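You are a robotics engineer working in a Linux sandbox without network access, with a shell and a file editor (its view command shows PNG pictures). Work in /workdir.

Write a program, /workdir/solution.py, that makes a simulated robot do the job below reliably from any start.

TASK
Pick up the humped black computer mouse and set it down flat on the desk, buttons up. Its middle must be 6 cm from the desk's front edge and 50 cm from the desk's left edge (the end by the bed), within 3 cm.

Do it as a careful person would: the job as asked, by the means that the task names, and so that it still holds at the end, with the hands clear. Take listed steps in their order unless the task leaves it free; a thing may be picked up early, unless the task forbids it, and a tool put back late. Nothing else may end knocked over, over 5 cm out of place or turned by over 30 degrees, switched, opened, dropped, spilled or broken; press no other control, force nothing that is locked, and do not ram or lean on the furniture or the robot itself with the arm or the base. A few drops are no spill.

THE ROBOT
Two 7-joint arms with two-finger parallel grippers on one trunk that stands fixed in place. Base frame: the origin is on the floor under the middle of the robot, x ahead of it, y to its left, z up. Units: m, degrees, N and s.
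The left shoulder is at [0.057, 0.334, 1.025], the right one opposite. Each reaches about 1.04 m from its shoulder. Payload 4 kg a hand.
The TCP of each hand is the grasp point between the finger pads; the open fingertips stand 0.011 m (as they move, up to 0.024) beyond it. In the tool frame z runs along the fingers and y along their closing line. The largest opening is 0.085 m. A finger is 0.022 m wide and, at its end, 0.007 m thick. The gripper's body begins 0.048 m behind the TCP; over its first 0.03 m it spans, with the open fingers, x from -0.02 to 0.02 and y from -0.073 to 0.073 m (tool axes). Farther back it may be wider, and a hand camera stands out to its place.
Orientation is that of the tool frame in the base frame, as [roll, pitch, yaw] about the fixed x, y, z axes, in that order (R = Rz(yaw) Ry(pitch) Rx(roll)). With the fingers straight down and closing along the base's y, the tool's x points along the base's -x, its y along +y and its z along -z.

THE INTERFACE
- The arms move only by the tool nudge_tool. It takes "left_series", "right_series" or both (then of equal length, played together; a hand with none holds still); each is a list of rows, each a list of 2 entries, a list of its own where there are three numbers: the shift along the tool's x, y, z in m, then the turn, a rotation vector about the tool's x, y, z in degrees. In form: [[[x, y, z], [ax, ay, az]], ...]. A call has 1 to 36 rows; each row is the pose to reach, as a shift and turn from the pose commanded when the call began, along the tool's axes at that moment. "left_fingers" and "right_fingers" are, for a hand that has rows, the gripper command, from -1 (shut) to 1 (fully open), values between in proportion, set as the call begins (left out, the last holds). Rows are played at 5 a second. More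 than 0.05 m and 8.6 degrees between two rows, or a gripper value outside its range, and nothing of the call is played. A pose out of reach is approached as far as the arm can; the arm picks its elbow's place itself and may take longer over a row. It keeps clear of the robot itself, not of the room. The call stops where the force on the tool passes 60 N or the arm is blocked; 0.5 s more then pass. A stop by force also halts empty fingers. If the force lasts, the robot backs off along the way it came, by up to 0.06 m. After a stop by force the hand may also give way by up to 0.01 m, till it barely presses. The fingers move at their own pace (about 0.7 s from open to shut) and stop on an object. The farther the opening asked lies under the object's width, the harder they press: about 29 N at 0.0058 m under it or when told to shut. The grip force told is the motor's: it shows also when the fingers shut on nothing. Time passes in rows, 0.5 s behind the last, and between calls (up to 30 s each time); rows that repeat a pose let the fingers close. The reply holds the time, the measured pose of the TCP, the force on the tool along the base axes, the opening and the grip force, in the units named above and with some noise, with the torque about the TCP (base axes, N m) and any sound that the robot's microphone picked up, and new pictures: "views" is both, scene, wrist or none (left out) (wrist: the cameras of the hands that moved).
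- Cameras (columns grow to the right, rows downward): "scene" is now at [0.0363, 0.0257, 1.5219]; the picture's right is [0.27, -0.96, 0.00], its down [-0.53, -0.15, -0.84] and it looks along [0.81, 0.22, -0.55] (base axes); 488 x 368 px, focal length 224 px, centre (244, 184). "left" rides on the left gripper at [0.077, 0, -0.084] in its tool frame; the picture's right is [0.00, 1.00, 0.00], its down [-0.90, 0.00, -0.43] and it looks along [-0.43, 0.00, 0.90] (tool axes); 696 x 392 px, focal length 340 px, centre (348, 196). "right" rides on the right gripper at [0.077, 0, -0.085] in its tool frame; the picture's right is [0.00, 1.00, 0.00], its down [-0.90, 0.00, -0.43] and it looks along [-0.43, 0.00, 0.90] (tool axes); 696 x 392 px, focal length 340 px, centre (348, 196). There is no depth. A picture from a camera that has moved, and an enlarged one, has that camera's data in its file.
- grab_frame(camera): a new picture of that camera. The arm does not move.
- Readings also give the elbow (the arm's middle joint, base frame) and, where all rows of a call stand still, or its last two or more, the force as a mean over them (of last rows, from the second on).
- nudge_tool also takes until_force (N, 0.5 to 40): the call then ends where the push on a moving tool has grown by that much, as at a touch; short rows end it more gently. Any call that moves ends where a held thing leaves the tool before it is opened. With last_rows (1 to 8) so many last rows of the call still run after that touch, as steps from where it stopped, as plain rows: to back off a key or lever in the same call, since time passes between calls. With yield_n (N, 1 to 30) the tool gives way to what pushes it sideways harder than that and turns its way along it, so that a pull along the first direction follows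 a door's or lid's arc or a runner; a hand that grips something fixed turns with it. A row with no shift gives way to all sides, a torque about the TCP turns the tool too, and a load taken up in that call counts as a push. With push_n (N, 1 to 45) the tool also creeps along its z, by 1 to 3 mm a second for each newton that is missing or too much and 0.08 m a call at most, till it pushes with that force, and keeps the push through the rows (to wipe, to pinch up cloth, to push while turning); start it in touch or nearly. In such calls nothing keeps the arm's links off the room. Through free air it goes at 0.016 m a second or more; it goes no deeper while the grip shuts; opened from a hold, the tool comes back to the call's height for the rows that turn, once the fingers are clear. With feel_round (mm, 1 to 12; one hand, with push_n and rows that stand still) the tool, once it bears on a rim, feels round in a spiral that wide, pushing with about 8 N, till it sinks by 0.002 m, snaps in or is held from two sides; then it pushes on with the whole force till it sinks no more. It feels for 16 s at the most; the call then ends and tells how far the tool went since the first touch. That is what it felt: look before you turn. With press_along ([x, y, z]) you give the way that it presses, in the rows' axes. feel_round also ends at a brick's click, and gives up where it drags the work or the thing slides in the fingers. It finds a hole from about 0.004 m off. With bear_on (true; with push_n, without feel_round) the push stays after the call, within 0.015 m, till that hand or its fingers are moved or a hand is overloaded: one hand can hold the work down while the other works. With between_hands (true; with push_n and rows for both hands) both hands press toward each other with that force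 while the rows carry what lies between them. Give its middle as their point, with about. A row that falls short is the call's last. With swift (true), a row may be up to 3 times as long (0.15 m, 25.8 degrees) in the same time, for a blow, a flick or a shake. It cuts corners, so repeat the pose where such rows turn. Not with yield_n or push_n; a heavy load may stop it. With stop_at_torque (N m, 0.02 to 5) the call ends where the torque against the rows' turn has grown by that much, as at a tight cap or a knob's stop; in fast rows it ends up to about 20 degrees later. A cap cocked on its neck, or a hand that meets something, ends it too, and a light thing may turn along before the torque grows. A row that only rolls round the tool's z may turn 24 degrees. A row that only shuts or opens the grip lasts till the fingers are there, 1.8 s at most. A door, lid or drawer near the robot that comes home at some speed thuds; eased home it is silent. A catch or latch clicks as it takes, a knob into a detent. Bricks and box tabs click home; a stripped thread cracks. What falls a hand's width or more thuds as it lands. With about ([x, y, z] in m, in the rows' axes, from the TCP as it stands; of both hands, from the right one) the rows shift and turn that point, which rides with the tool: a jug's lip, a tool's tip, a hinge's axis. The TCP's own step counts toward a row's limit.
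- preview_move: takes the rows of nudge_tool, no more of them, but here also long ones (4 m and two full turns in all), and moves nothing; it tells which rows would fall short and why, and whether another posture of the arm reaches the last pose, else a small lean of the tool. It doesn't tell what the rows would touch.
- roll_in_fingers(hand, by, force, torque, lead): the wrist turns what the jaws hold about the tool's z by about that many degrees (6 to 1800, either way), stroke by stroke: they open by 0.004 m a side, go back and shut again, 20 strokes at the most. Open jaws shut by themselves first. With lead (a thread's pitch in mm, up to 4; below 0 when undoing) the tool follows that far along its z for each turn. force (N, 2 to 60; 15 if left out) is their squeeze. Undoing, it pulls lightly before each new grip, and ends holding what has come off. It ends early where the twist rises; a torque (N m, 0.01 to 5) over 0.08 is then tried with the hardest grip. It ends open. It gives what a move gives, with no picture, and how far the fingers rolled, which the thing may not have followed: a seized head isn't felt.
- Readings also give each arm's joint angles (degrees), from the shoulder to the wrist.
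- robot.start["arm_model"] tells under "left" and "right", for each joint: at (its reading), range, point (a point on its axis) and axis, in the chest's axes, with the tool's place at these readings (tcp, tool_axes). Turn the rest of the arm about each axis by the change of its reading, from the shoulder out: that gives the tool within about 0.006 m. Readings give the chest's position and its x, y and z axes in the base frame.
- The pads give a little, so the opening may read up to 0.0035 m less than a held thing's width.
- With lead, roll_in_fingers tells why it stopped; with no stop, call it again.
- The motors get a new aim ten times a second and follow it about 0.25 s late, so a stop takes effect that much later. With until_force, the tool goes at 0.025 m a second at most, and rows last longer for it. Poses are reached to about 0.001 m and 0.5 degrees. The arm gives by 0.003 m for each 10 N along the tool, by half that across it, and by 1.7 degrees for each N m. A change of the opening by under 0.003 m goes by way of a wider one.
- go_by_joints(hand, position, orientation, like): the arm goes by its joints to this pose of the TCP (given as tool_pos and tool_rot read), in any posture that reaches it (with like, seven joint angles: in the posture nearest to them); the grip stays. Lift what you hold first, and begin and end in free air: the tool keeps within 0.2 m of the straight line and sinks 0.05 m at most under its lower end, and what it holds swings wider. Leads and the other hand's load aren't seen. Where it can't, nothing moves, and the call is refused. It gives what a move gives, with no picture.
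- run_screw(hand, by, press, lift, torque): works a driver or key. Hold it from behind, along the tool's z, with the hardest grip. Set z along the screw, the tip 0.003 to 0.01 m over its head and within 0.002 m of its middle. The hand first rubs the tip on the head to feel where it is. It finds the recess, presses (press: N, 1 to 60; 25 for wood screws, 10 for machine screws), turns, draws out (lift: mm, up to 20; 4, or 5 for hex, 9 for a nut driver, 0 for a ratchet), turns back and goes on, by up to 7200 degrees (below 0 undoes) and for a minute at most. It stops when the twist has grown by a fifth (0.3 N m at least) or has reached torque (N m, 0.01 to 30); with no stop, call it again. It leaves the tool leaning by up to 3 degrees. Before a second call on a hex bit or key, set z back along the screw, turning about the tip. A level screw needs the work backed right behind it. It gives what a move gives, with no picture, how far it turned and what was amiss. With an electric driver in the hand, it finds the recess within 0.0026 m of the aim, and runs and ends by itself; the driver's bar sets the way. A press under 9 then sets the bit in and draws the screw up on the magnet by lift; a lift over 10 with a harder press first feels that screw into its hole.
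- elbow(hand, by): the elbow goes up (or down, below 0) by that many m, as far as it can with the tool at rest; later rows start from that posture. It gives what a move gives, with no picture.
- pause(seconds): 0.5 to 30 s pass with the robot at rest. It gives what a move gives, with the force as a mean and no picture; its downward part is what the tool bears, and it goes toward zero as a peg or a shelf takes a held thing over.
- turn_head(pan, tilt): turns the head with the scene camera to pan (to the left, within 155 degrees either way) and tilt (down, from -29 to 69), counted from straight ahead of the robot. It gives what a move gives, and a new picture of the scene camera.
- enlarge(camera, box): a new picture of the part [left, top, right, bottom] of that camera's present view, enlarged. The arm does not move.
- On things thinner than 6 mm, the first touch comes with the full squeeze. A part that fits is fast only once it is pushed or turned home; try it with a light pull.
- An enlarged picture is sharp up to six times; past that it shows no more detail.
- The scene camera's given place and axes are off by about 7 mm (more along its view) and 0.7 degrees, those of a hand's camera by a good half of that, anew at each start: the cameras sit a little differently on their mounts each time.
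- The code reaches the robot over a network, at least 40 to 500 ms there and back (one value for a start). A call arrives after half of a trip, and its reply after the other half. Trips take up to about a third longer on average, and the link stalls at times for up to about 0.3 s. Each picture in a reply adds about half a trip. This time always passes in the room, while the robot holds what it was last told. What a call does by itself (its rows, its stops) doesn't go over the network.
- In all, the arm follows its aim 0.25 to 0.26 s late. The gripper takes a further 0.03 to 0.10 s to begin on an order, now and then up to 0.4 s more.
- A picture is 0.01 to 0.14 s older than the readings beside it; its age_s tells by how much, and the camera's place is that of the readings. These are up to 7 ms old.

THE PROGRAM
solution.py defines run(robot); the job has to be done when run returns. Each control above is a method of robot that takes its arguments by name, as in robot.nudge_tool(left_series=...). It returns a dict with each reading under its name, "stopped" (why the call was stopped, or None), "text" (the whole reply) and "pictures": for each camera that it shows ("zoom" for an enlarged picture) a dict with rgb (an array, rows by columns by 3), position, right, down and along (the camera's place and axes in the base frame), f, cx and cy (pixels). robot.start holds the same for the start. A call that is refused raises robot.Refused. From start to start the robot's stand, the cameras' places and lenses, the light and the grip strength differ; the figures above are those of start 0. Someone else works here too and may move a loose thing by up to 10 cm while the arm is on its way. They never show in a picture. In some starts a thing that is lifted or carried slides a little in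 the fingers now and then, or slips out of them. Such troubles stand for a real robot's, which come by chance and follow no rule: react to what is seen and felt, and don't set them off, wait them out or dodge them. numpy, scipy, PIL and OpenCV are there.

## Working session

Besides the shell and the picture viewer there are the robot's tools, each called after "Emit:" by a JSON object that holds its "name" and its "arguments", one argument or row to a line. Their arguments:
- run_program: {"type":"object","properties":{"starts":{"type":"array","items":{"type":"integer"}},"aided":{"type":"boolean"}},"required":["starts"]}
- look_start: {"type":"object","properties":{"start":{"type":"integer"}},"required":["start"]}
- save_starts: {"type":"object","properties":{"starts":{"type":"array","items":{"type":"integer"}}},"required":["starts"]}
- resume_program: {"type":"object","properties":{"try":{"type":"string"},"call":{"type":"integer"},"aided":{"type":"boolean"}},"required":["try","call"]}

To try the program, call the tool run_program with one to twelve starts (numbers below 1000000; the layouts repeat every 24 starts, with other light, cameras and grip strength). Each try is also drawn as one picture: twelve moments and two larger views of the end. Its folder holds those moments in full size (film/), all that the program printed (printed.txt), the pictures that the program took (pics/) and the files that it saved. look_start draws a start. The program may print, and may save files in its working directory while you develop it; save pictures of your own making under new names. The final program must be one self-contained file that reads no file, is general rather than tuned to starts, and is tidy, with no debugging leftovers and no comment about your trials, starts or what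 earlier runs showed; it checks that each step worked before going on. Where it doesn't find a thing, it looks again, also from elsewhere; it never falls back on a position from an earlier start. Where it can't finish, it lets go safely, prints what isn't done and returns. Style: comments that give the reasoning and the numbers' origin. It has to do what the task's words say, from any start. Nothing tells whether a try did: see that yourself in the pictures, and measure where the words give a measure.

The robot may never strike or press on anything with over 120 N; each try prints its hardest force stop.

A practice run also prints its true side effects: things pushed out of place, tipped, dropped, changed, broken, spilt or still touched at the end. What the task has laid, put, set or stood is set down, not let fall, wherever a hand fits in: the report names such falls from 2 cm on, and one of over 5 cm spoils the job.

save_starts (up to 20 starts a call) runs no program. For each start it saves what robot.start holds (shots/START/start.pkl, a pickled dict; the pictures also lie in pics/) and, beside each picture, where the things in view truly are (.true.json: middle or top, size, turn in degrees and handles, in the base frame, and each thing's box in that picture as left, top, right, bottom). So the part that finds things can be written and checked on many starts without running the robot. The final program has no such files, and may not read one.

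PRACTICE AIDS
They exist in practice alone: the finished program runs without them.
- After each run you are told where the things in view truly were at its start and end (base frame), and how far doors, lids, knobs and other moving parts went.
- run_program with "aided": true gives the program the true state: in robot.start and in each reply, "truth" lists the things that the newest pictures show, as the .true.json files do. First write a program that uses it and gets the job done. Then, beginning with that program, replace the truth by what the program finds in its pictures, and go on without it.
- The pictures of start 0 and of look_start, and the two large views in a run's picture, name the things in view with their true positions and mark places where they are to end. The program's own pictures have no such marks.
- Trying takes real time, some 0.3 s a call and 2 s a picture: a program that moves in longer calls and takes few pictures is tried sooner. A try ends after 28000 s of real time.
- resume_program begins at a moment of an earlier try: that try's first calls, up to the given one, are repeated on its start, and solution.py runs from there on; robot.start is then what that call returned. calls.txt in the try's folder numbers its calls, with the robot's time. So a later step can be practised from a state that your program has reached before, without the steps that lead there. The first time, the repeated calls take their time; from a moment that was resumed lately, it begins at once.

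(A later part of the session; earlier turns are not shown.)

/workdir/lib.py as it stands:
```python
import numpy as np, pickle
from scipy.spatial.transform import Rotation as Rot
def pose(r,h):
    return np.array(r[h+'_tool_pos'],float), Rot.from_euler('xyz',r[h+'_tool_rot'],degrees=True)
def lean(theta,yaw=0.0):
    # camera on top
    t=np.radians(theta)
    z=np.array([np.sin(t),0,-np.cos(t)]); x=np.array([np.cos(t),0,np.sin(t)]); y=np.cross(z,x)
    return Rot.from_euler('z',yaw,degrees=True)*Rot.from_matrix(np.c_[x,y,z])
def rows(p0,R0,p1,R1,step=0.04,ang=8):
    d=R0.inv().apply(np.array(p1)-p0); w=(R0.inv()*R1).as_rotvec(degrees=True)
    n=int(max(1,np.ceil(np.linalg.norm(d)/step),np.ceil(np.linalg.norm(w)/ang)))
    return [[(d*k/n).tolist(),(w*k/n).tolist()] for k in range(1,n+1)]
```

```bash
cd /workdir; ls -R runs/004_start0 | head -60; head -40 runs/004_start0/printed.txt; cat runs/004_start0/calls.txt
```

```text
runs/004_start0:
calls.txt
explore.pkl
film
film.png
pics
printed.txt
solution.py

runs/004_start0/film:
00_0s.png
01_1s.png
02_1s.png
03_13s.png
04_13s.png
05_15s.png
06_15s.png
07_17s.png
08_17s.png
09_21s.png
10_21s.png
11_22s.png

runs/004_start0/pics:
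000_left.json
000_left.png
000_right.json
000_right.png
000_scene.json
000_scene.png
001_scene.json
001_scene.png
002_zoom.json
002_zoom.png
003_zoom.json
003_zoom.png
016_left.json
016_left.png
017_left.json
017_left.png
017_scene.json
017_scene.png
018_left.json
018_left.png
018_scene.json
018_scene.png
020_left.json
020_left.png
020_scene.json
020_scene.png
30 0 [0.825, 0.13, 0.785] left hand would fall short: row 1 (row 1: joint 6, 7 at its end (1 is at the shoulder); short by 0.288 m and 117.0 degrees; another posture of the arm reaches the last pose)
30 0 [0.84, -0.1, 0.785] left hand would fall short: row 1 (row 1: joint 7 at its end (1 is at the shoulder); short by 0.367 m and 116.0 degrees; no clear posture reaches the last pose from here; it does with the tool turned by [0.0, -30.0, 0.0] degrees about the base axes)
40 0 [0.825, 0.13, 0.785] left hand would fall short: row 1 (row 1: joint 7 at its end (1 is at the shoulder); short by 0.28 m and 114.0 degrees; another posture of the arm reaches the last pose)
40 0 [0.84, -0.1, 0.785] left hand would fall short: row 1 (row 1: joint 7 at its end (1 is at the shoulder); short by 0.358 m and 113.0 degrees; another posture of the arm reaches the last pose)
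45 0 [0.825, 0.13, 0.785] left hand would fall short: row 1 (row 1: joint 7 at its end (1 is at the shoulder); short by 0.276 m and 113.0 degrees; another posture of the arm reaches the last pose)
45 0 [0.84, -0.1, 0.785] left hand would fall short: row 1 (row 1: joint 6, 7 at its end (1 is at the shoulder); short by 0.353 m and 112.0 degrees; another posture of the arm reaches the last pose)
40 -20 [0.825, 0.13, 0.785] every row is in reach
40 -20 [0.84, -0.1, 0.785] every row is in reach
35 -25 [0.825, 0.13, 0.785] every row is in reach
35 -25 [0.84, -0.1, 0.785] every row is in reach
t: 13.3
left_tool_pos: [0.6198, 0.2496, 1.0199]
left_tool_rot: [-179.7, -39.8, -0.1]
left_force: [0.3, -0.3, -0.1]
left_ft_torque: [0.03, 0.03, -0.02]
left_grip_width: 0.085
left_gripper_force: 0.1
left_joint angles: [1.8, 15.7, -13.4, 108.1, 36.4, 21.2, -43.5]
left_elbow: [0.1755, 0.334, 1.4313]
right_tool_pos: [0.5035, -0.2042, 1.0202]
right_tool_rot: [180.0, 0.0, 180.0]
right_force: [0.3, 0.1, -0.8]
right_ft_torque: [0.02, -0.02, -0.01]
right_grip_width: 0.0852
right_gripper_force: 0.1
right_joint angles: [-13.2, 29.0, -46.6, 82.4, 21.2, 77.6, 145.6]
right_elbow: [0.2547, -0.383, 1.3953]
chest position: [-0.0, 0.0, 1.0248]
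chest axes: [[1.0, 0.0, 0.0], [0.0, 1.0, 0.0], [0.0, 0.0, 1.0]]
head pan, tilt: [5.1, 39.9]
t: 15.2
left_tool_pos: [0.6985, 0.3497, 0.981]
left_tool_rot: [179.7, -40.3, 0.0]
left_force: [-0.2, 0.2, -0.5]
left_ft_torque: [0.0, 0.01, 0.01]
left_grip_width: 0.085
left_gripper_force: 0.1
left_joint angles: [-17.4, 28.0, -20.9, 99.4, 30.6, 15.5, -24.4]
left_elbow: [0.2432, 0.3923, 1.3973]
right_tool_pos: [0.5035, -0.2041, 1.0203]
1 1.2 s turn_head
2 1.4 s enlarge
3 1.6 s enlarge
4 1.9 s preview_move
5 2.0 s preview_move
6 2.1 s preview_move
7 2.2 s preview_move
8 2.4 s preview_move
9 2.5 s preview_move
10 2.6 s preview_move
11 2.8 s preview_move
12 3.0 s preview_move
13 3.1 s preview_move
14 13.3 s go_by_joints
15 13.5 s grab_frame
16 15.2 s nudge_tool
17 17.1 s nudge_tool
18 19.4 s nudge_tool
19 21.4 s nudge_tool
```

View /workdir/runs/004_start0/film.png

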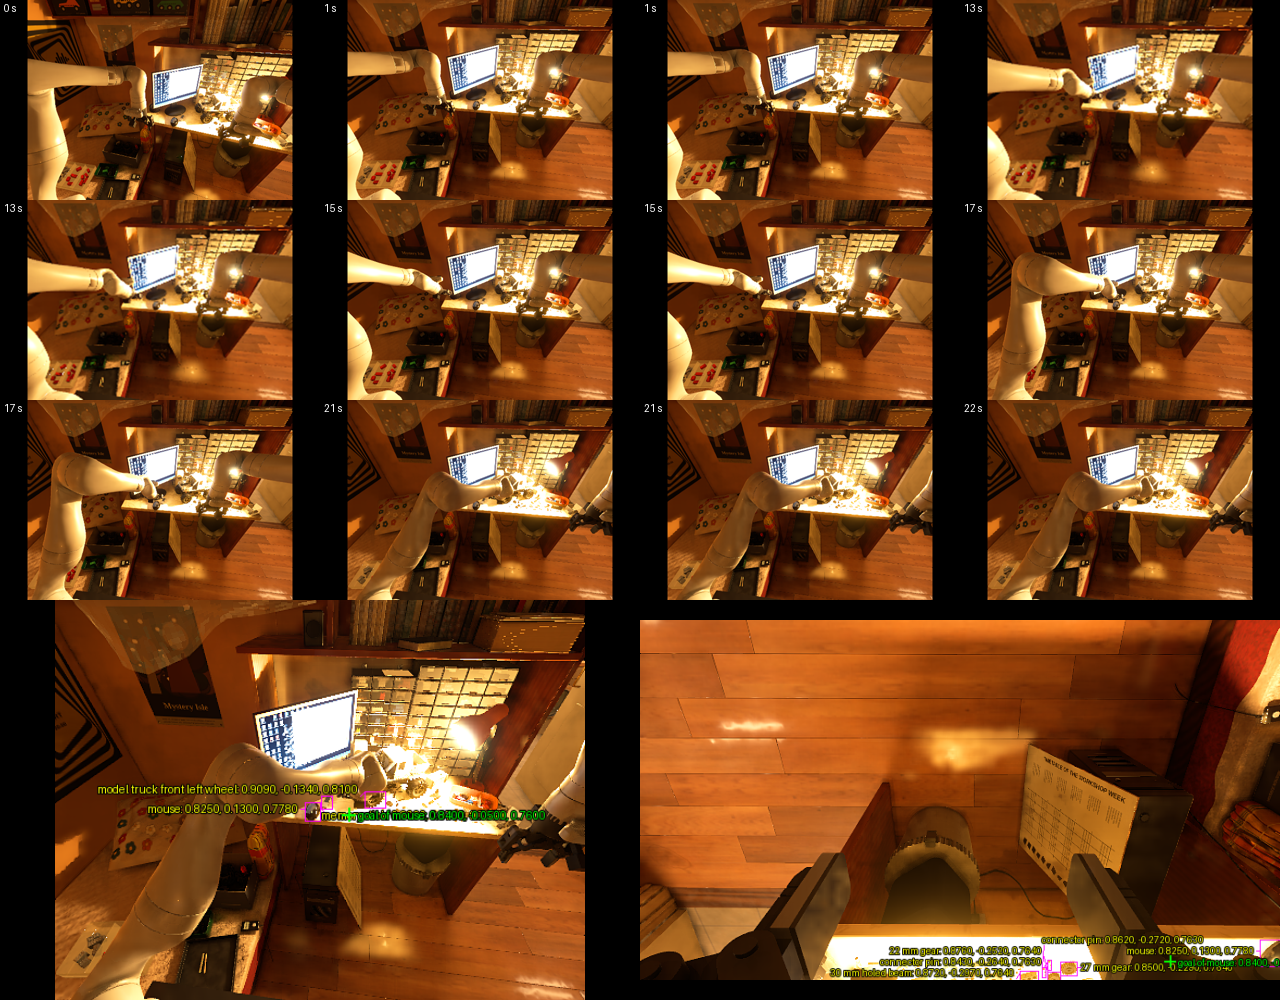

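```bash
cd /workdir; python3 -c "
from PIL import Image
W=Image.new('RGB',(696*2,392*2))
for i,n in enumerate(['016','017','018','020']):
    W.paste(Image.open(f'runs/004_start0/pics/{n}_left.png'),(696*(i%2),392*(i//2)))
W.save('pics/a.png')
a=Image.open('runs/004_start0/pics/002_zoom.png');b=Image.open('runs/004_start0/pics/003_zoom.png');print(a.size,b.size)
W=Image.new('RGB',(a.size[0]+b.size[0],max(a.size[1],b.size[1])));W.paste(a,(0,0));W.paste(b,(a.size[0],0));W.save('pics/b.png')
"; cat runs/004_start0/pics/00[23]_zoom.json
```

```text
(488, 368) (488, 368)
{"position": [0.035, 0.0081, 1.511], "right": [0.0889, -0.996, 0.0], "down": [-0.639, -0.057, -0.7671], "along": [0.7641, 0.0682, -0.6415], "f": 447.6, "cx": 188.0, "cy": 168.0, "age_s": 0.014}{"position": [0.035, 0.0081, 1.511], "right": [0.0889, -0.996, 0.0], "down": [-0.639, -0.057, -0.7671], "along": [0.7641, 0.0682, -0.6415], "f": 895.1, "cx": 296.0, "cy": 136.0, "age_s": 0.033}
```

View /workdir/pics/a.png

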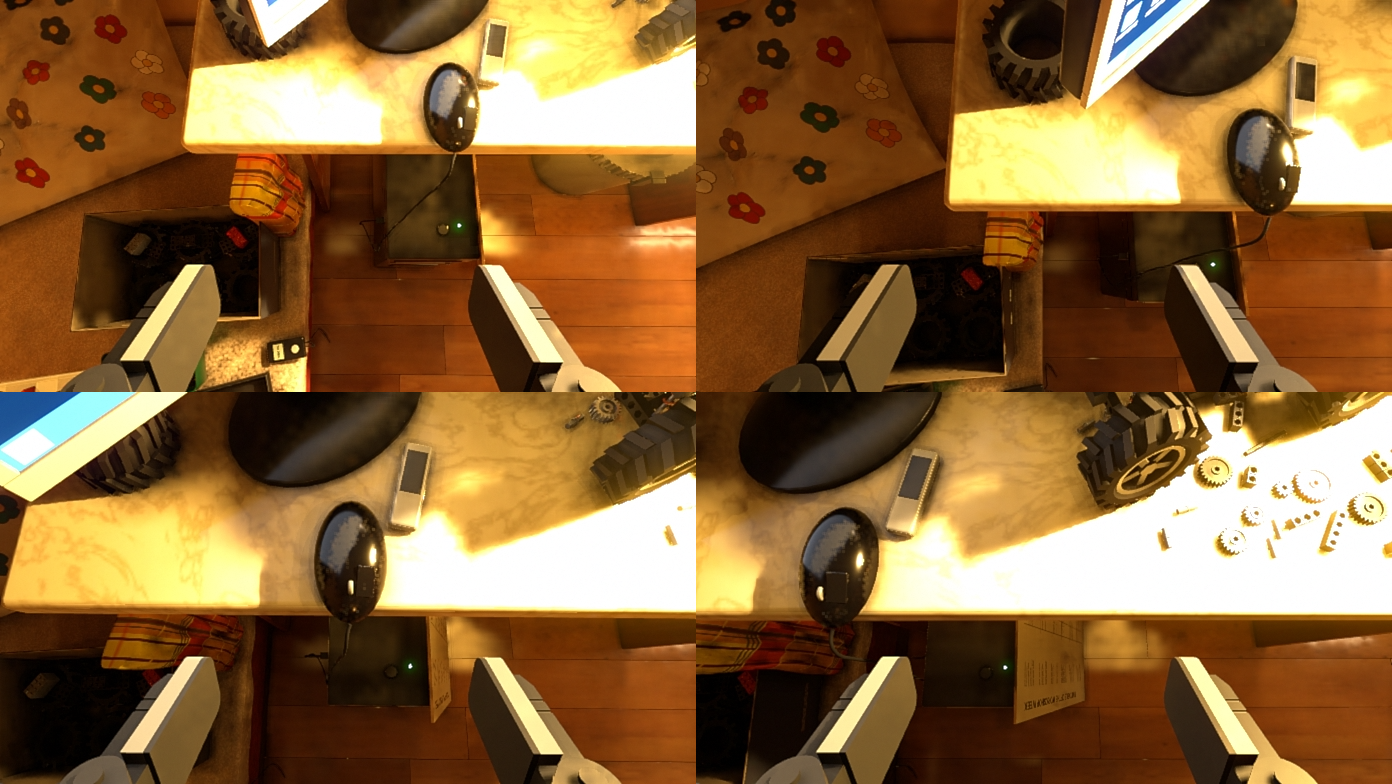

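View /workdir/pics/b.png

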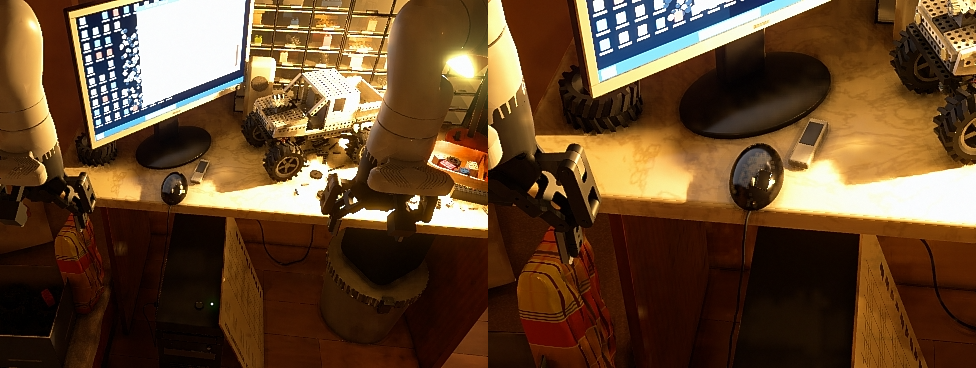

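```bash
cd /workdir; cat > geo.py <<'E'
import numpy as np, cv2, pickle, json
from PIL import Image
def load(base):
    p=json.load(open(base+'.json')); p={k:(np.array(v) if isinstance(v,list) else v) for k,v in p.items()}
    p['rgb']=np.array(Image.open(base+'.png').convert('RGB')); return p
def ray(p,u,v):
    return p['along']+p['right']*(u-p['cx'])/p['f']+p['down']*(v-p['cy'])/p['f']
def hit(p,u,v,z):
    d=ray(p,u,v); return p['position']+d*(z-p['position'][2])/d[2]
def proj(p,X):
    d=np.asarray(X)-p['position']; w=d@p['along']
    return np.stack([p['cx']+p['f']*(d@p['right'])/w,p['cy']+p['f']*(d@p['down'])/w],-1)
def tri(obs):
    A=np.zeros((3,3));b=np.zeros(3)
    for p,u,v in obs:
        d=ray(p,u,v);d/=np.linalg.norm(d);M=np.eye(3)-np.outer(d,d);A+=M;b+=M@p['position']
    return np.linalg.solve(A,b)
def ortho(p,z,x0=0.70,x1=1.05,y0=-0.3,y1=0.55,s=0.001):
    xs=np.arange(x1,x0,-s);ys=np.arange(y1,y0,-s)
    X,Y=np.meshgrid(xs,ys,indexing='ij');uv=proj(p,np.stack([X,Y,np.full_like(X,z)],-1)).astype(np.float32)
    return cv2.remap(p['rgb'],uv[...,0]-.5,uv[...,1]-.5,cv2.INTER_LINEAR)
E
python3 -c "
from geo import *
P=[load(f'runs/004_start0/pics/{n}_left') for n in ['016','017','018','020']]
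o=[]
for p in P[:4]:
    a=ortho(p,0.76)
    for x in (0.78,): a[int(round((1.05-x)*1000)),::4]=(0,255,0)
    for y in (0.45,0.13,-0.05): a[::4,int(round((0.55-y)*1000))]=(0,255,0)
    o.append(a)
Image.fromarray(np.vstack([np.hstack(o[:2]),np.hstack(o[2:])])).save('pics/a.png')
print('monitor corner',tri([(P[0],268,46),(P[1],1086-696,106),(P[2],30,501-392)]))
print('desk corner',tri([(P[0],184,148),(P[1],947-696,204),(P[2],3,606-392)]))
z=load('runs/004_start0/pics/002_zoom')
print(proj(z,tri([(P[0],268,46),(P[1],1086-696,106),(P[2],30,501-392)])))
print(hit(z,91,146,0.87),hit(z,248,95,0.87))
"
```

```text
monitor corner [0.82080346 0.31886175 0.88364857]
desk corner [0.7807216  0.4464808  0.75826928]
[ 83.24942477 151.12853108]
[0.8590711  0.31262054 0.87      ] [ 1.12763712 -0.06143271  0.87      ]
```

View /workdir/pics/a.png

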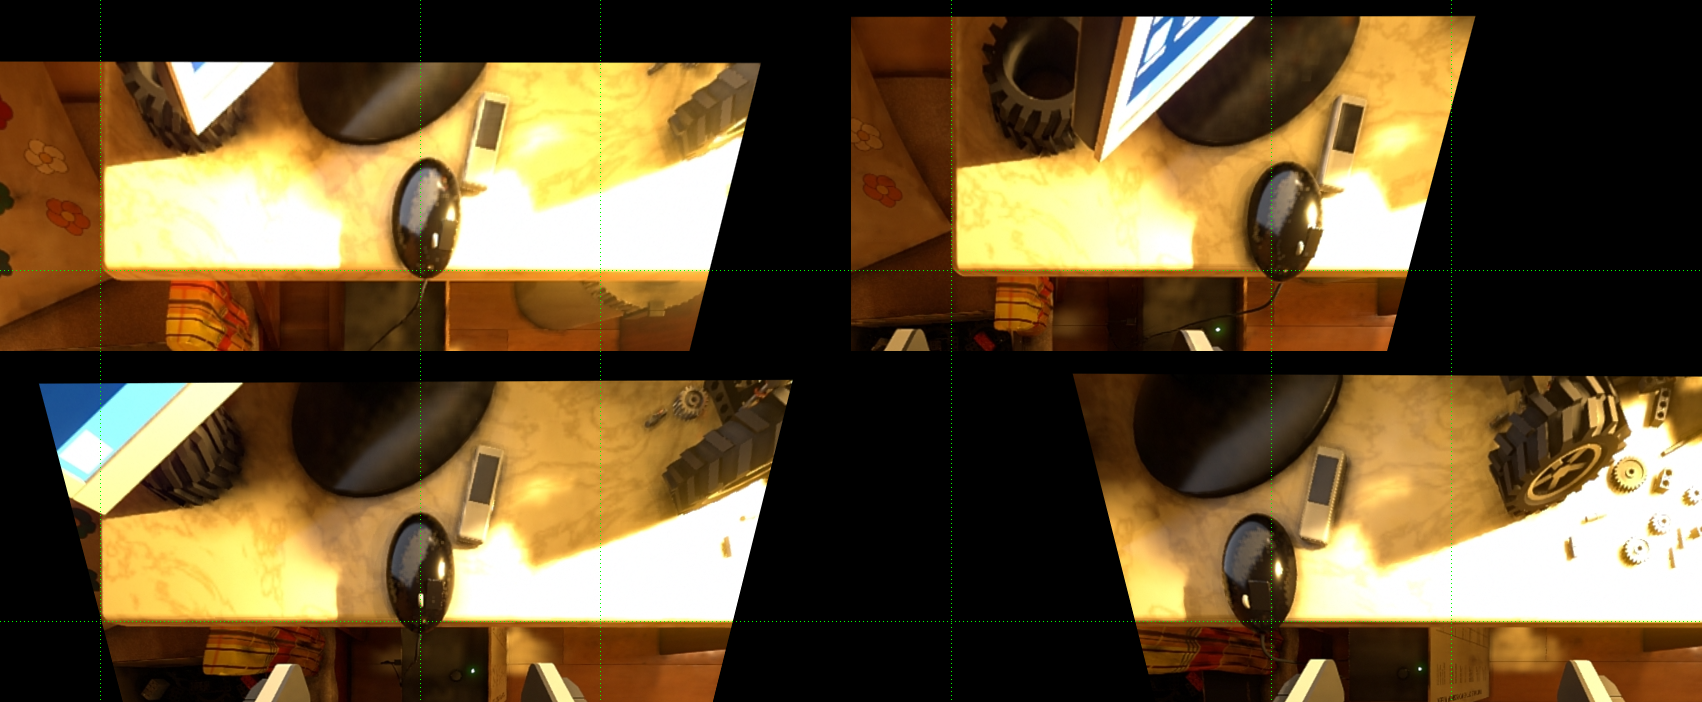

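```bash
cd /workdir; cat lib.py > solution.py; cat >> solution.py <<'E'
def brief(tag,r):
    m=[t for t in r.get('truth',{}).get('things',[]) if t['name']=='mouse'] if isinstance(r.get('truth'),dict) else [t for t in r.get('truth',[]) if t['name']=='mouse']
    print(tag,r['t'],r['left_tool_pos'],r['left_tool_rot'],'F',r['left_force'],r['left_ft_torque'],'w',r['left_grip_width'],r['left_gripper_force'],r['stopped'],[(t['centre'],t['yaw'],t['tilt']) for t in m])
    return m[0] if m else None
def run(robot):
    r=robot.start
    print(type(r['truth']))
    T=r['truth']['things'] if isinstance(r['truth'],dict) else r['truth']
    D=[t for t in T if t['name']=='desk'][0]['top']
    goal=np.array([D[0]-0.06,D[1]+0.10,0.76])
    def mv(P,R1,tag,step=0.04,**k):
        nonlocal r
        p,R=pose(r,'left')
        r=robot.nudge_tool(left_series=rows(p,R,P,R1,step),views='wrist',**k)
        return brief(tag,r)
    p,R=pose(r,'right')
    r=robot.nudge_tool(right_series=rows(p,R,[0.42,-0.42,1.05],R))
    p,R=pose(r,'left')
    r=robot.nudge_tool(left_series=[[[0,0,0],[0,0,-20*k]] for k in range(1,10)]); print(r['text'])
    R1=lean(45)
    m=mv([0.60,0.22,1.02],R1,'look'); print(r['text'])
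    c=np.array(m['centre'])
    m=mv([c[0]-0.30,c[1],0.80],lean(105),'side')
    robot.enlarge(camera='left',box=[261,130,435,228])
    m=mv(c+[-0.12,0,0.14],R1,'look2'); c=np.array(m['centre'])
    m=mv(c+[-0.04,0,0.07],R1,'hover'); c=np.array(m['centre'])
    m=mv(c+[0,0,0.02],R1,'near',step=0.02)
    m=mv(c+[0,0,-0.01],R1,'touch',step=0.003,until_force=4); print(r['text'])
    p,R=pose(r,'left')
    m=mv(p+[0,0,0.008],R1,'up')
    r=robot.nudge_tool(left_series=[[[0,0,0],[0,0,0]]],left_fingers=-1,views='wrist'); brief('shut',r)
    p,R=pose(r,'left'); z=p[2]
    m=mv(p+[0,0,0.035],R1,'lift',step=0.01)
    r=robot.pause(seconds=1); brief('pause',r)
    R2=lean(45,-8)
    m=mv([goal[0],goal[1],z+0.035],R2,'carry',step=0.02);print(r['text'])
    m=mv([goal[0],goal[1],z-0.01],R2,'down',step=0.003,until_force=3)
    r=robot.nudge_tool(left_series=[[[0,0,0],[0,0,0]]],left_fingers=1,views='wrist'); brief('open',r)
    p,R=pose(r,'left')
    m=mv(p+[-0.04,0,0.07],R2,'away',step=0.02)
    m=mv(p+[-0.12,0,0.14],R2,'away')
E
```

```text
(no output)
```

Emit:
{"name": "run_program", "arguments": {
  "starts": [2],
  "aided": true
}}

```text
start 2: the program ran to its end; ended at 38 s after 18 calls; force stops 0; side effects: none; picture: runs/005_start2/film.png
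truly, at the start (base frame, m): mouse middle [0.825, 0.08, 0.778], turned -90.0 degrees; desk top [0.9, -0.2, 0.76], turned -90.0 degrees; mouse button middle [0.799, 0.068, 0.79], slid to -0.0 (shut 0.0, open 0.002)
truly, at the end (base frame, m): mouse middle [0.839, -0.098, 0.778], turned -98.0 degrees; desk top [0.9, -0.2, 0.76], turned -90.0 degrees; mouse button middle [0.811, -0.107, 0.79], slid to -0.0 (shut 0.0, open 0.002); model truck front left wheel middle [0.909, -0.184, 0.81], turned to -0.0 degrees (shut 0.0, open 360.0); connector pin middle [0.853, -0.217, 0.763], turned 10.0 degrees; connector pin middle [0.883, -0.239, 0.763], turned 107.0 degrees; memory stick middle [0.9, 0.023, 0.765], turned -12.0 degrees; 27 mm gear middle [0.85, -0.279, 0.764], turned 132.0 degrees; connector pin middle [0.843, -0.314, 0.763], turned 10.0 degrees; 22 mm gear middle [0.876, -0.302, 0.764], turned 123.0 degrees; connector pin middle [0.976, -0.146, 0.763], turned 125.0 degrees; connector pin middle [0.862, -0.322, 0.763], turned 10.0 degrees; 32 mm gear middle [0.923, -0.271, 0.764], turned 121.0 degrees; 20 mm holed beam middle [0.916, -0.304, 0.764], turned 164.0 degrees; 30 mm holed beam middle [0.872, -0.347, 0.764], turned -69.0 degrees; 17 mm gear middle [0.903, -0.332, 0.764], turned 10.0 degrees
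truly, parts that move: mouse button slides from 0 (shut) to 2 (open) mm: -0 at the start, -0 to -0 on the way, -0 at the end; computer power button slides from 0 (shut) to 3 (open) mm: -0 at the start, -0 to -0 on the way, -0 at the end; model truck front left wheel turns from 0 (shut) to 360 (open) degrees: -0 at the start, -0 to -0 on the way, -0 at the end; model truck front right wheel turns from 0 (shut) to 360 (open) degrees: -0 at the start, -0 to -0 on the way, -0 at the end
d pan, tilt: [6.3, 46.8]
stopped in row 11 (left hand): the force on the tool changed by as much as was asked; the commanded pose now lies on the row's line, as far along as the tool got
up 22.3 [0.825, 0.0786, 0.7841] [-179.7, -45.1, -0.6] F [-0.1, 0.3, 0.7] [-0.02, 0.0, -0.01] w 0.0851 0.1 None [([0.825, 0.08, 0.778], -90.0, 0)]
shut 24.1 [0.8253, 0.079, 0.7841] [-179.8, -44.9, -0.5] F [-0.7, -0.2, 0.3] [0.0, -0.02, 0.01] w 0.066 31.7 None [([0.825, 0.079, 0.778], -91.0, 0)]
lift 25.6 [0.8253, 0.0796, 0.8181] [-179.9, -44.8, 0.0] F [1.6, -0.6, -0.4] [0.03, -0.04, -0.01] w 0.066 31.7 None [([0.825, 0.079, 0.812], -90.0, 0)]
pause 27.3 [0.8253, 0.0796, 0.8178] [-179.9, -44.8, 0.0] F [-0.3, 0.2, -0.8] [-0.01, 0.0, 0.04] w 0.066 31.6 None [([0.825, 0.08, 0.812], -90.0, 0)]
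carry 30.0 [0.8405, -0.1007, 0.819] [-179.8, -45.1, -8.1] F [0.0, -0.1, -0.2] [-0.03, -0.03, -0.03] w 0.0656 30.9 None [([0.839, -0.1, 0.812], -98.0, 3)]
t: 30.0
left_tool_pos: [0.8405, -0.1007, 0.819]
left_tool_rot: [-179.8, -45.1, -8.1]
left_force: [0.0, -0.1, -0.2]
left_ft_torque: [-0.03, -0.03, -0.03]
left_grip_width: 0.0656
left_gripper_force: 30.9
left_joint angles: [49.0, 76.5, 49.7, 41.6, -36.8, 31.9, -17.9]
left_elbow: [0.3346, 0.0267, 1.1187]
right_tool_pos: [0.4189, -0.4181, 1.0517]
right_tool_rot: [-180.0, 0.0, -180.0]
right_force: [-0.4, -0.5, 0.6]
right_ft_torque: [-0.01, -0.02, -0.01]
right_grip_width: 0.085
right_gripper_force: 0.0
right_joint angles: [-62.2, 18.7, -64.3, 94.2, 17.2, 77.9, 175.4]
right_elbow: [0.1119, -0.447, 1.4258]
left joints allow a turn about the tool's z of: [230.0, -170.0]
chest position: [-0.0, -0.0001, 1.0248]
chest axes: [[1.0, 0.0, 0.0], [0.0, 1.0, 0.0], [0.0, 0.0, 1.0]]
head pan, tilt: [6.3, 46.8]
down 33.6 [0.8398, -0.0993, 0.7846] [180.0, -45.1, -8.0] F [0.6, -1.8, -0.2] [0.01, -0.03, 0.06] w 0.0656 31.0 stopped in row 14 (left hand): the force on the tool changed by as much as was asked; the commanded pose now lies on the row's line, as far along as the tool got [([0.839, -0.099, 0.778], -98.0, 0)]
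open 35.0 [0.8392, -0.0994, 0.7856] [180.0, -45.1, -8.0] F [-0.2, -0.4, 0.0] [0.02, -0.02, 0.01] w 0.0852 0.1 None [([0.839, -0.098, 0.778], -98.0, 0)]
away 36.7 [0.8002, -0.0988, 0.8561] [180.0, -45.1, -8.0] F [0.2, 0.3, -0.9] [-0.01, 0.0, -0.05] w 0.0852 0.0 None [([0.839, -0.098, 0.778], -98.0, 0)]
away 38.0 [0.7184, -0.0987, 0.9218] [179.6, -44.8, -7.9] F [0.2, 0.1, -0.7] [0.0, -0.01, 0.0] w 0.0852 0.1 None [([0.839, -0.098, 0.778], -98.0, 0)]
```

```bash
cd /workdir; grep -E "^(look|side|hover|near|touch|<)" runs/005_start2/printed.txt; cat > sheet.py <<'E'
import sys,glob
from PIL import Image,ImageDraw
def sheet(files,out,cols=3,scale=1.0):
    w,h=int(696*scale),int(392*scale)
    W=Image.new('RGB',(w*cols,h*((len(files)+cols-1)//cols)))
    for i,f in enumerate(files):
        im=Image.open(f).convert('RGB'); im.thumbnail((w,h),Image.LANCZOS); ImageDraw.Draw(im).text((3,3),'/'.join(f.split('/')[-3::2]),fill=(0,255,255))
        W.paste(im,(w*(i%cols),h*(i//cols)))
    W.save(out)
if __name__=='__main__':
    sheet(sys.argv[4:],sys.argv[1],int(sys.argv[2]),float(sys.argv[3]))
E
ls runs/005_start2/pics/*.png; python3 sheet.py pics/a.png 3 0.9 $(ls runs/005_start2/pics/*.png | grep -v 000_)
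```

```text
<class 'list'>
look 7.2 [0.6001, 0.22, 1.0207] [179.7, -44.7, 0.0] F [-0.1, 0.8, -0.6] [0.0, 0.01, 0.0] w 0.0851 0.1 None [([0.825, 0.08, 0.778], -90.0, 0)]
side 12.0 [0.5243, 0.0795, 0.799] [-0.1, -74.9, -179.7] F [0.2, -0.2, -0.2] [-0.01, 0.03, 0.01] w 0.0851 0.0 None [([0.825, 0.08, 0.778], -90.0, 0)]
look2 15.4 [0.7074, 0.0792, 0.9184] [180.0, -44.8, -0.1] F [1.0, 0.0, -0.3] [0.02, -0.01, 0.0] w 0.0851 0.1 None [([0.825, 0.08, 0.778], -90.0, 0)]
hover 16.9 [0.7848, 0.0842, 0.8459] [179.8, -45.1, 0.3] F [0.8, -0.9, 0.2] [0.01, -0.06, 0.03] w 0.0851 0.0 None [([0.825, 0.08, 0.778], -90.0, 0)]
near 18.4 [0.8235, 0.0774, 0.799] [179.8, -45.1, 0.3] F [-0.1, -0.1, 0.8] [0.02, 0.0, 0.01] w 0.0851 0.0 None [([0.825, 0.08, 0.778], -90.0, 0)]
touch 21.4 [0.8248, 0.0794, 0.7756] [-179.7, -45.1, -0.1] F [-0.1, 0.5, -0.2] [-0.01, -0.01, 0.01] w 0.0851 0.1 stopped in row 11 (left hand): the force on the tool changed by as much as was asked; the commanded pose now lies on the row's line, as far along as the tool got [([0.825, 0.08, 0.778], -90.0, 0)]
runs/005_start2/pics/000_left.png
runs/005_start2/pics/000_right.png
runs/005_start2/pics/000_scene.png
runs/005_start2/pics/004_left.png
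runs/005_start2/pics/005_left.png
runs/005_start2/pics/007_zoom.png
runs/005_start2/pics/008_left.png
runs/005_start2/pics/009_left.png
runs/005_start2/pics/010_left.png
runs/005_start2/pics/012_left.png
runs/005_start2/pics/013_left.png
runs/005_start2/pics/014_left.png
runs/005_start2/pics/016_left.png
runs/005_start2/pics/018_left.png
runs/005_start2/pics/020_left.png
runs/005_start2/pics/021_left.png
runs/005_start2/pics/022_left.png
runs/005_start2/pics/024_left.png
```

View /workdir/pics/a.png

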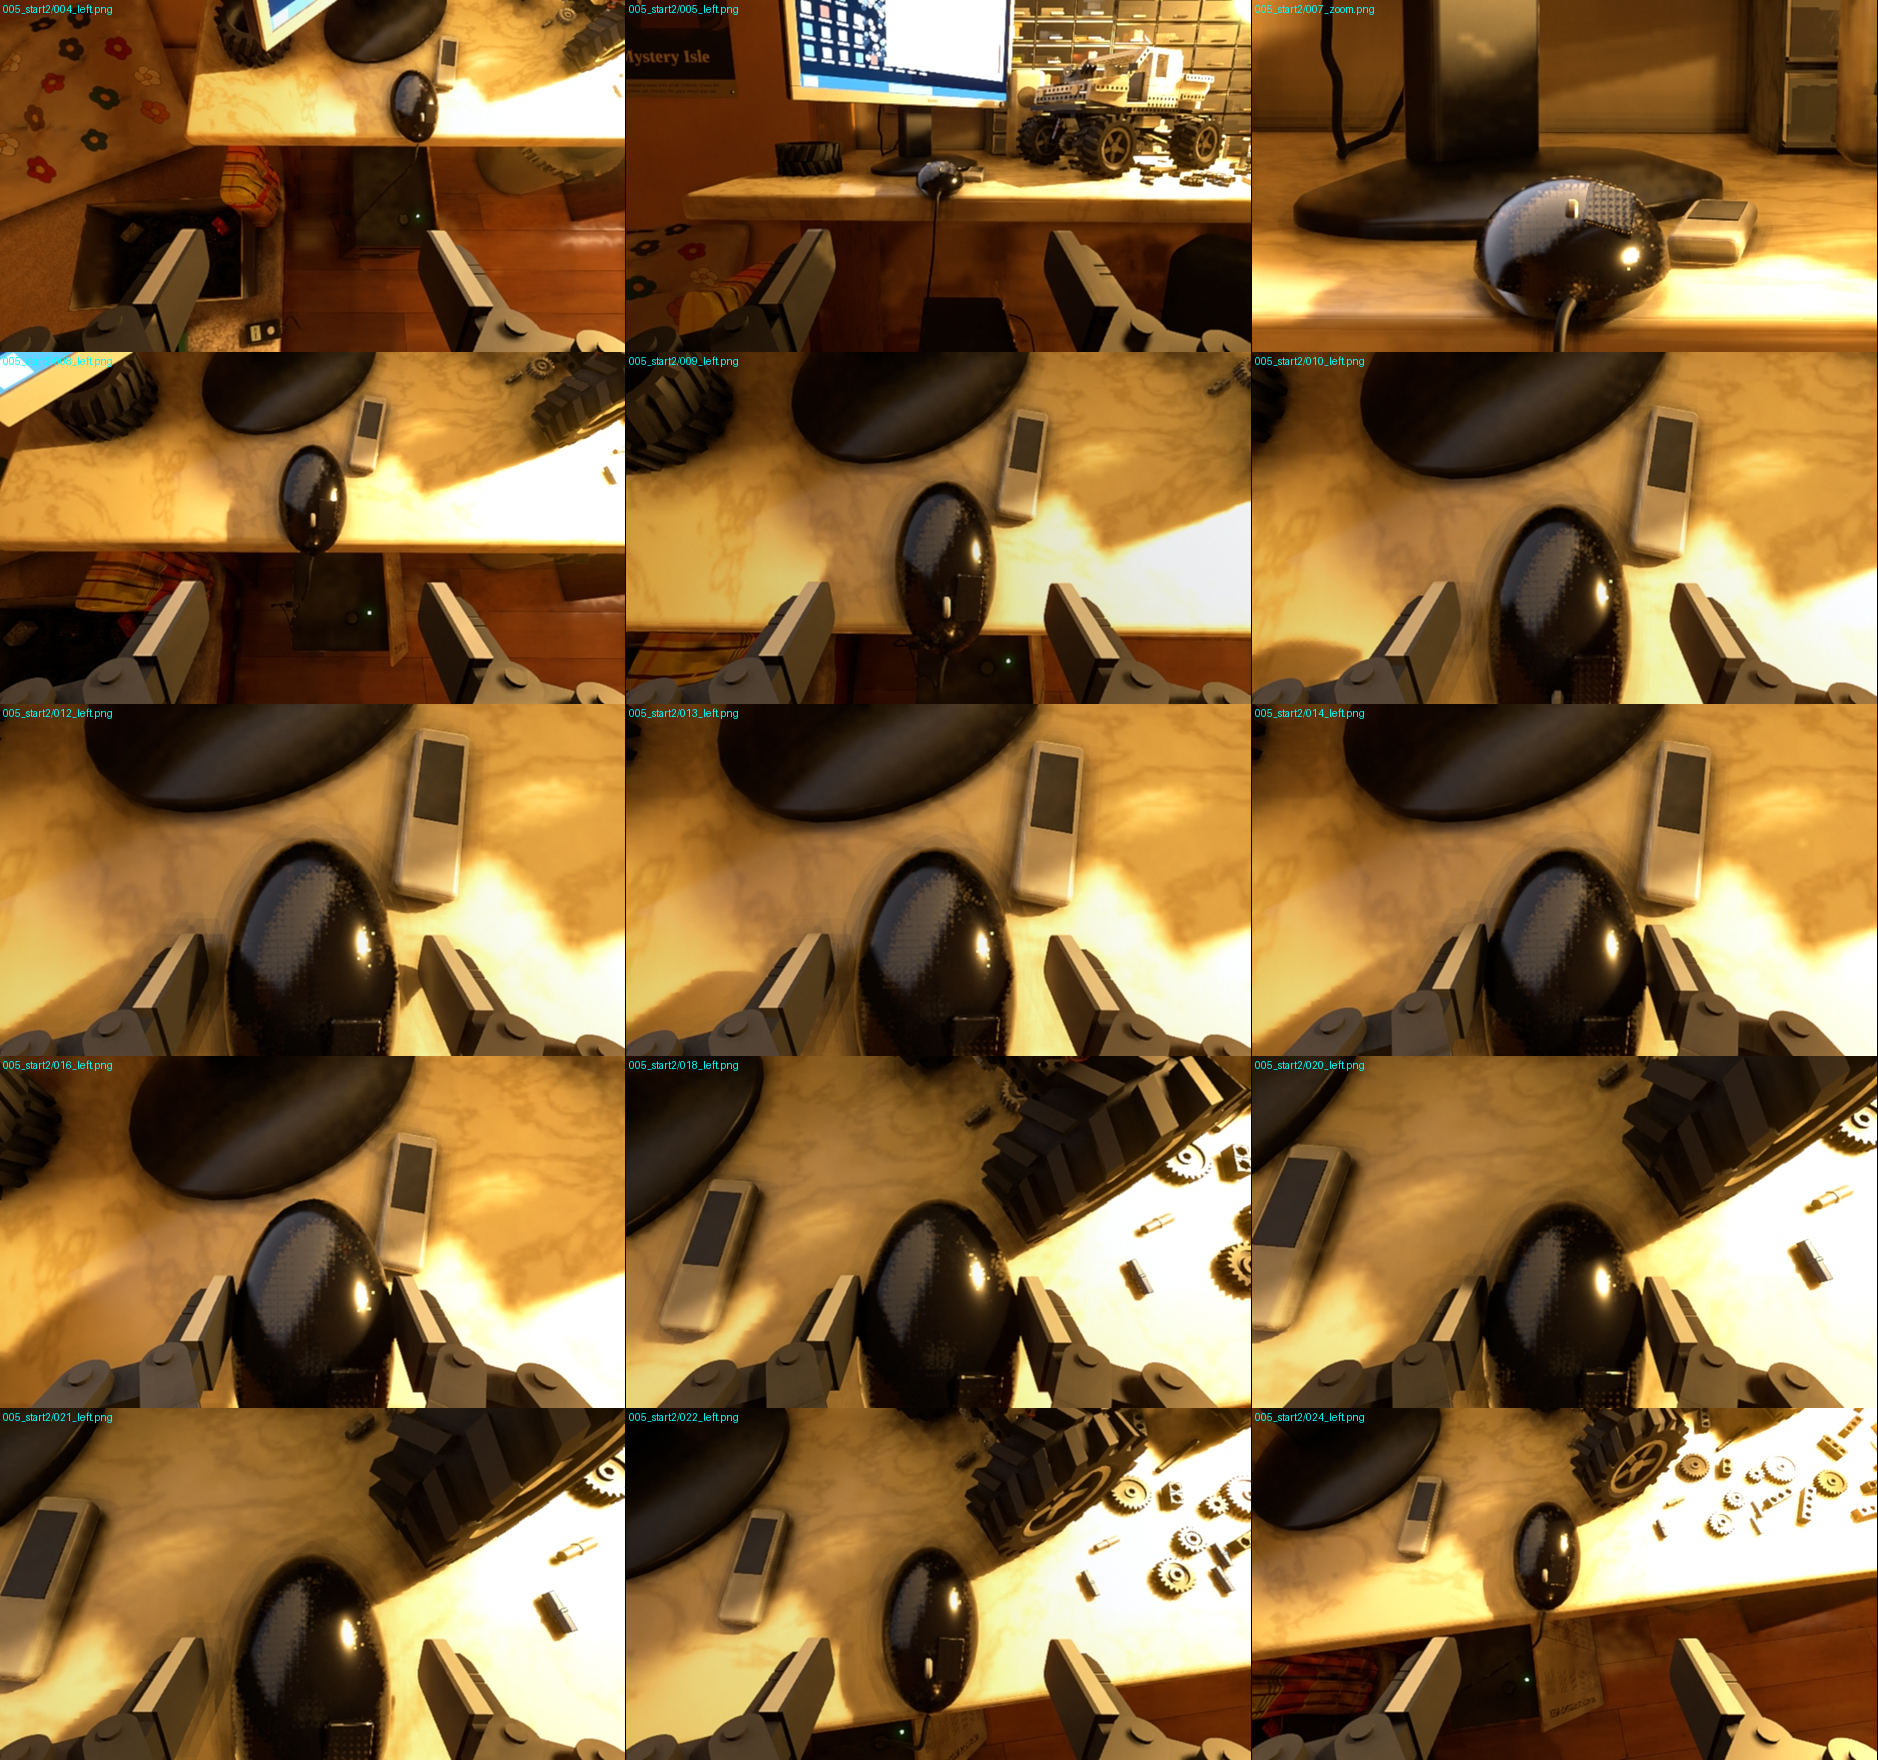

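```bash
cd /workdir; python3 -c "
import pickle
for s in range(24):
    d=pickle.load(open(f'shots/{s}/start.pkl','rb')); print(s,d['left_joint angles'],d['left_tool_rot'],d['right_joint angles'])
" | head -24
cat lib.py > solution.py; cat >> solution.py <<'E'
def run(robot):
    r=robot.start; LOG=[]
    T=r['truth']
    D=[t for t in T if t['name']=='desk'][0]['top']
    goal=np.array([D[0]-0.06,D[1]+0.10,0.76])
    last=[None]
    def brief(tag):
        m=[t for t in r.get('truth',[]) if t['name']=='mouse']
        print(tag,r['t'],r['left_tool_pos'],r['left_tool_rot'],'F',r['left_force'],'w',r['left_grip_width'],r['left_gripper_force'],r['stopped'],[(t['centre'],t['yaw'],t['tilt']) for t in m], [l for l in r['text'].split('\n') if 'sound' in l or 'hear' in l])
        if 'left' in r['pictures']: LOG.append(dict(tag=tag,pic=r['pictures']['left'],mouse=m[0] if m else None,desk=D,pos=r['left_tool_pos'],rot=r['left_tool_rot'],w=r['left_grip_width']))
        if m: last[0]=m[0]
        return last[0]
    def mv(P,R1,tag,step=0.04,**k):
        nonlocal r
        p,R=pose(r,'left'); rr=rows(p,R,P,R1,step)[:35]
        if 'until_force' not in k: rr=rr+rr[-1:]
        r=robot.nudge_tool(left_series=rr,views='wrist',**k)
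        return brief(tag)
    def grip(g,tag):
        nonlocal r
        r=robot.nudge_tool(left_series=[[[0,0,0],[0,0,0]]],left_fingers=g,views='wrist'); return brief(tag)
    try:
        p,R=pose(r,'right'); d=R.inv().apply(np.array([0.42,-0.42,1.05])-p)
        r=robot.nudge_tool(left_series=[[[0,0,0],[0,0,-20*k]] for k in range(1,10)],right_series=[[(d*k/9).tolist(),[0,0,0]] for k in range(1,10)])
        R1=lean(45)
        m=mv([0.60,0.30,1.02],R1,'lookA')
        m=mv([0.60,0.12,1.02],R1,'lookB')
        for attempt in range(4):
            for k in range(4):
                c=np.array(m['centre']); yaw=(m['yaw']+180)%180-90; R1=lean(45,yaw); h=np.array([np.cos(np.radians(yaw)),np.sin(np.radians(yaw)),0])
                m=mv(c-0.07*h+[0,0,0.10],R1,'hover')
                if np.linalg.norm(m['centre']-c)>0.004: continue
                m=mv(c-0.015*h+[0,0,0.04],R1,'near',step=0.02)
                if np.linalg.norm(m['centre']-c)>0.004: continue
                break
            m=mv(c+[0,0,0.015],R1,'near2',step=0.02)
            m=mv(c+[0,0,-0.01],R1,'touch',step=0.003,until_force=4)
            p,R=pose(r,'left')
            m=mv(p+[0,0,0.0075],R1,'up')
            grip(-1,'shut')
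            p,R=pose(r,'left'); z=p[2]
            m=mv(p+[0,0,0.035],R1,'lift',step=0.01)
            R2=lean(45,-8)
            if r['left_grip_width']>0.055:
                m=mv([goal[0],goal[1],z+0.035],R2,'carry',step=0.02)
            if r['left_grip_width']>0.055:
                m=mv([goal[0],goal[1],z-0.01],R2,'down',step=0.003,until_force=3)
            grip(1,'open')
            p,R=pose(r,'left')
            m=mv(p+[-0.07,0,0.10],R,'away',step=0.02)
            if np.linalg.norm((m['centre']-goal)[:2])<0.015: break
    finally:
        pickle.dump(LOG,open('log.pkl','wb'))
E
```

```text
0 [-33.8, 31.0, -67.1, 91.0, 29.1, 77.6, 143.2] [180.0, 0.0, 180.0] [-13.2, 29.0, -46.6, 82.4, 21.2, 77.6, 145.6]
1 [-2.4, 22.0, -25.4, 79.2, 9.4, 80.8, 157.2] [180.0, 0.0, 180.0] [-26.4, 32.3, -67.3, 80.6, 29.6, 86.2, 140.5]
2 [-6.2, 29.4, -42.1, 75.3, 19.4, 82.4, 145.3] [180.0, 0.1, -180.0] [-2.7, 19.4, -39.9, 86.0, 12.6, 79.1, 142.0]
3 [-33.3, 40.6, -67.2, 87.8, 38.0, 77.0, 142.4] [180.0, 0.1, -180.0] [-15.2, 30.5, -51.4, 81.4, 23.8, 79.4, 143.3]
4 [1.1, 18.5, -35.1, 83.4, 10.7, 81.4, 143.6] [180.0, 0.0, 180.0] [-23.3, 31.7, -63.6, 79.5, 28.1, 85.7, 141.2]
5 [-3.7, 31.4, -40.4, 77.7, 20.2, 78.1, 143.4] [-180.0, 0.0, -180.0] [-29.4, 22.2, -71.3, 88.4, 21.1, 84.5, 137.4]
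6 [-5.2, 19.0, -23.8, 81.2, 7.7, 81.3, 161.4] [-180.0, 0.0, -180.0] [-19.5, 33.3, -56.6, 86.8, 28.3, 75.2, 139.9]
7 [-4.7, 15.8, -37.5, 85.6, 9.6, 81.8, 147.0] [-180.0, 0.0, 180.0] [-24.0, 32.5, -59.0, 89.7, 28.7, 74.1, 140.9]
8 [-3.8, 30.3, -39.9, 76.0, 19.2, 80.4, 144.6] [-180.0, 0.0, 180.0] [-2.1, 20.0, -40.5, 84.3, 13.0, 80.5, 141.2]
9 [-8.5, 25.6, -36.1, 83.3, 15.2, 76.0, 151.4] [180.0, 0.0, 180.0] [-5.3, 19.6, -43.4, 85.1, 13.5, 80.6, 141.4]
10 [-17.9, 31.9, -45.9, 83.3, 23.2, 74.6, 150.2] [-180.0, 0.0, -180.0] [-15.9, 28.1, -50.4, 79.1, 21.5, 82.5, 146.2]
11 [-6.3, 14.9, -37.2, 88.6, 9.1, 79.5, 148.4] [-180.0, 0.0, -180.0] [-36.7, 36.1, -79.4, 87.1, 35.5, 86.1, 137.0]
12 [-31.6, 32.6, -58.3, 81.1, 27.6, 81.4, 153.4] [180.0, 0.1, -180.0] [-8.5, 33.5, -45.3, 84.0, 24.3, 72.6, 140.8]
13 [-19.8, 18.7, -56.5, 88.9, 15.7, 80.8, 142.1] [-180.0, 0.0, 180.0] [-23.7, 28.0, -52.1, 91.7, 23.0, 71.6, 147.5]
14 [-3.5, 30.7, -39.8, 76.4, 19.4, 79.6, 144.3] [-180.0, 0.0, -180.0] [-11.1, 16.6, -45.5, 85.8, 11.9, 82.5, 145.2]
15 [-4.5, 32.6, -41.2, 80.6, 21.6, 74.8, 142.2] [180.0, 0.0, -180.0] [-21.8, 33.5, -59.5, 86.9, 29.3, 76.4, 139.5]
16 [-13.9, 24.8, -42.1, 82.0, 16.6, 79.5, 151.4] [-180.0, 0.0, -180.0] [-34.0, 32.1, -74.4, 82.1, 30.8, 88.6, 141.3]
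17 [-2.4, 30.5, -39.5, 73.8, 19.0, 82.2, 144.4] [-180.0, 0.0, 180.0] [-26.1, 45.7, -65.8, 77.8, 41.2, 81.9, 141.9]
18 [-25.1, 21.0, -65.6, 87.8, 19.2, 83.5, 138.8] [180.0, 0.0, 180.0] [-17.9, 30.1, -54.9, 80.2, 24.5, 82.1, 143.4]
19 [-12.9, 27.2, -41.2, 87.2, 18.4, 72.5, 149.3] [180.0, 0.0, -180.0] [-33.8, 32.8, -71.2, 88.4, 31.3, 81.3, 140.6]
20 [-28.1, 31.0, -60.1, 92.2, 27.9, 73.2, 143.2] [-180.0, 0.0, 180.0] [-8.0, 18.2, -44.3, 85.8, 12.8, 81.2, 143.1]
21 [-15.0, 21.8, -37.9, 84.9, 13.5, 78.0, 156.3] [180.0, 0.0, 180.0] [-20.4, 30.9, -58.4, 80.9, 26.2, 82.5, 142.4]
22 [-12.3, 26.0, -43.6, 78.1, 17.7, 82.8, 149.5] [-180.0, 0.0, -180.0] [-35.7, 36.3, -78.6, 87.0, 35.6, 85.7, 136.6]
23 [1.0, 18.4, -35.0, 83.5, 10.5, 81.4, 143.8] [180.0, 0.0, -180.0] [-34.2, 34.3, -78.4, 81.1, 33.5, 90.9, 138.7]
```

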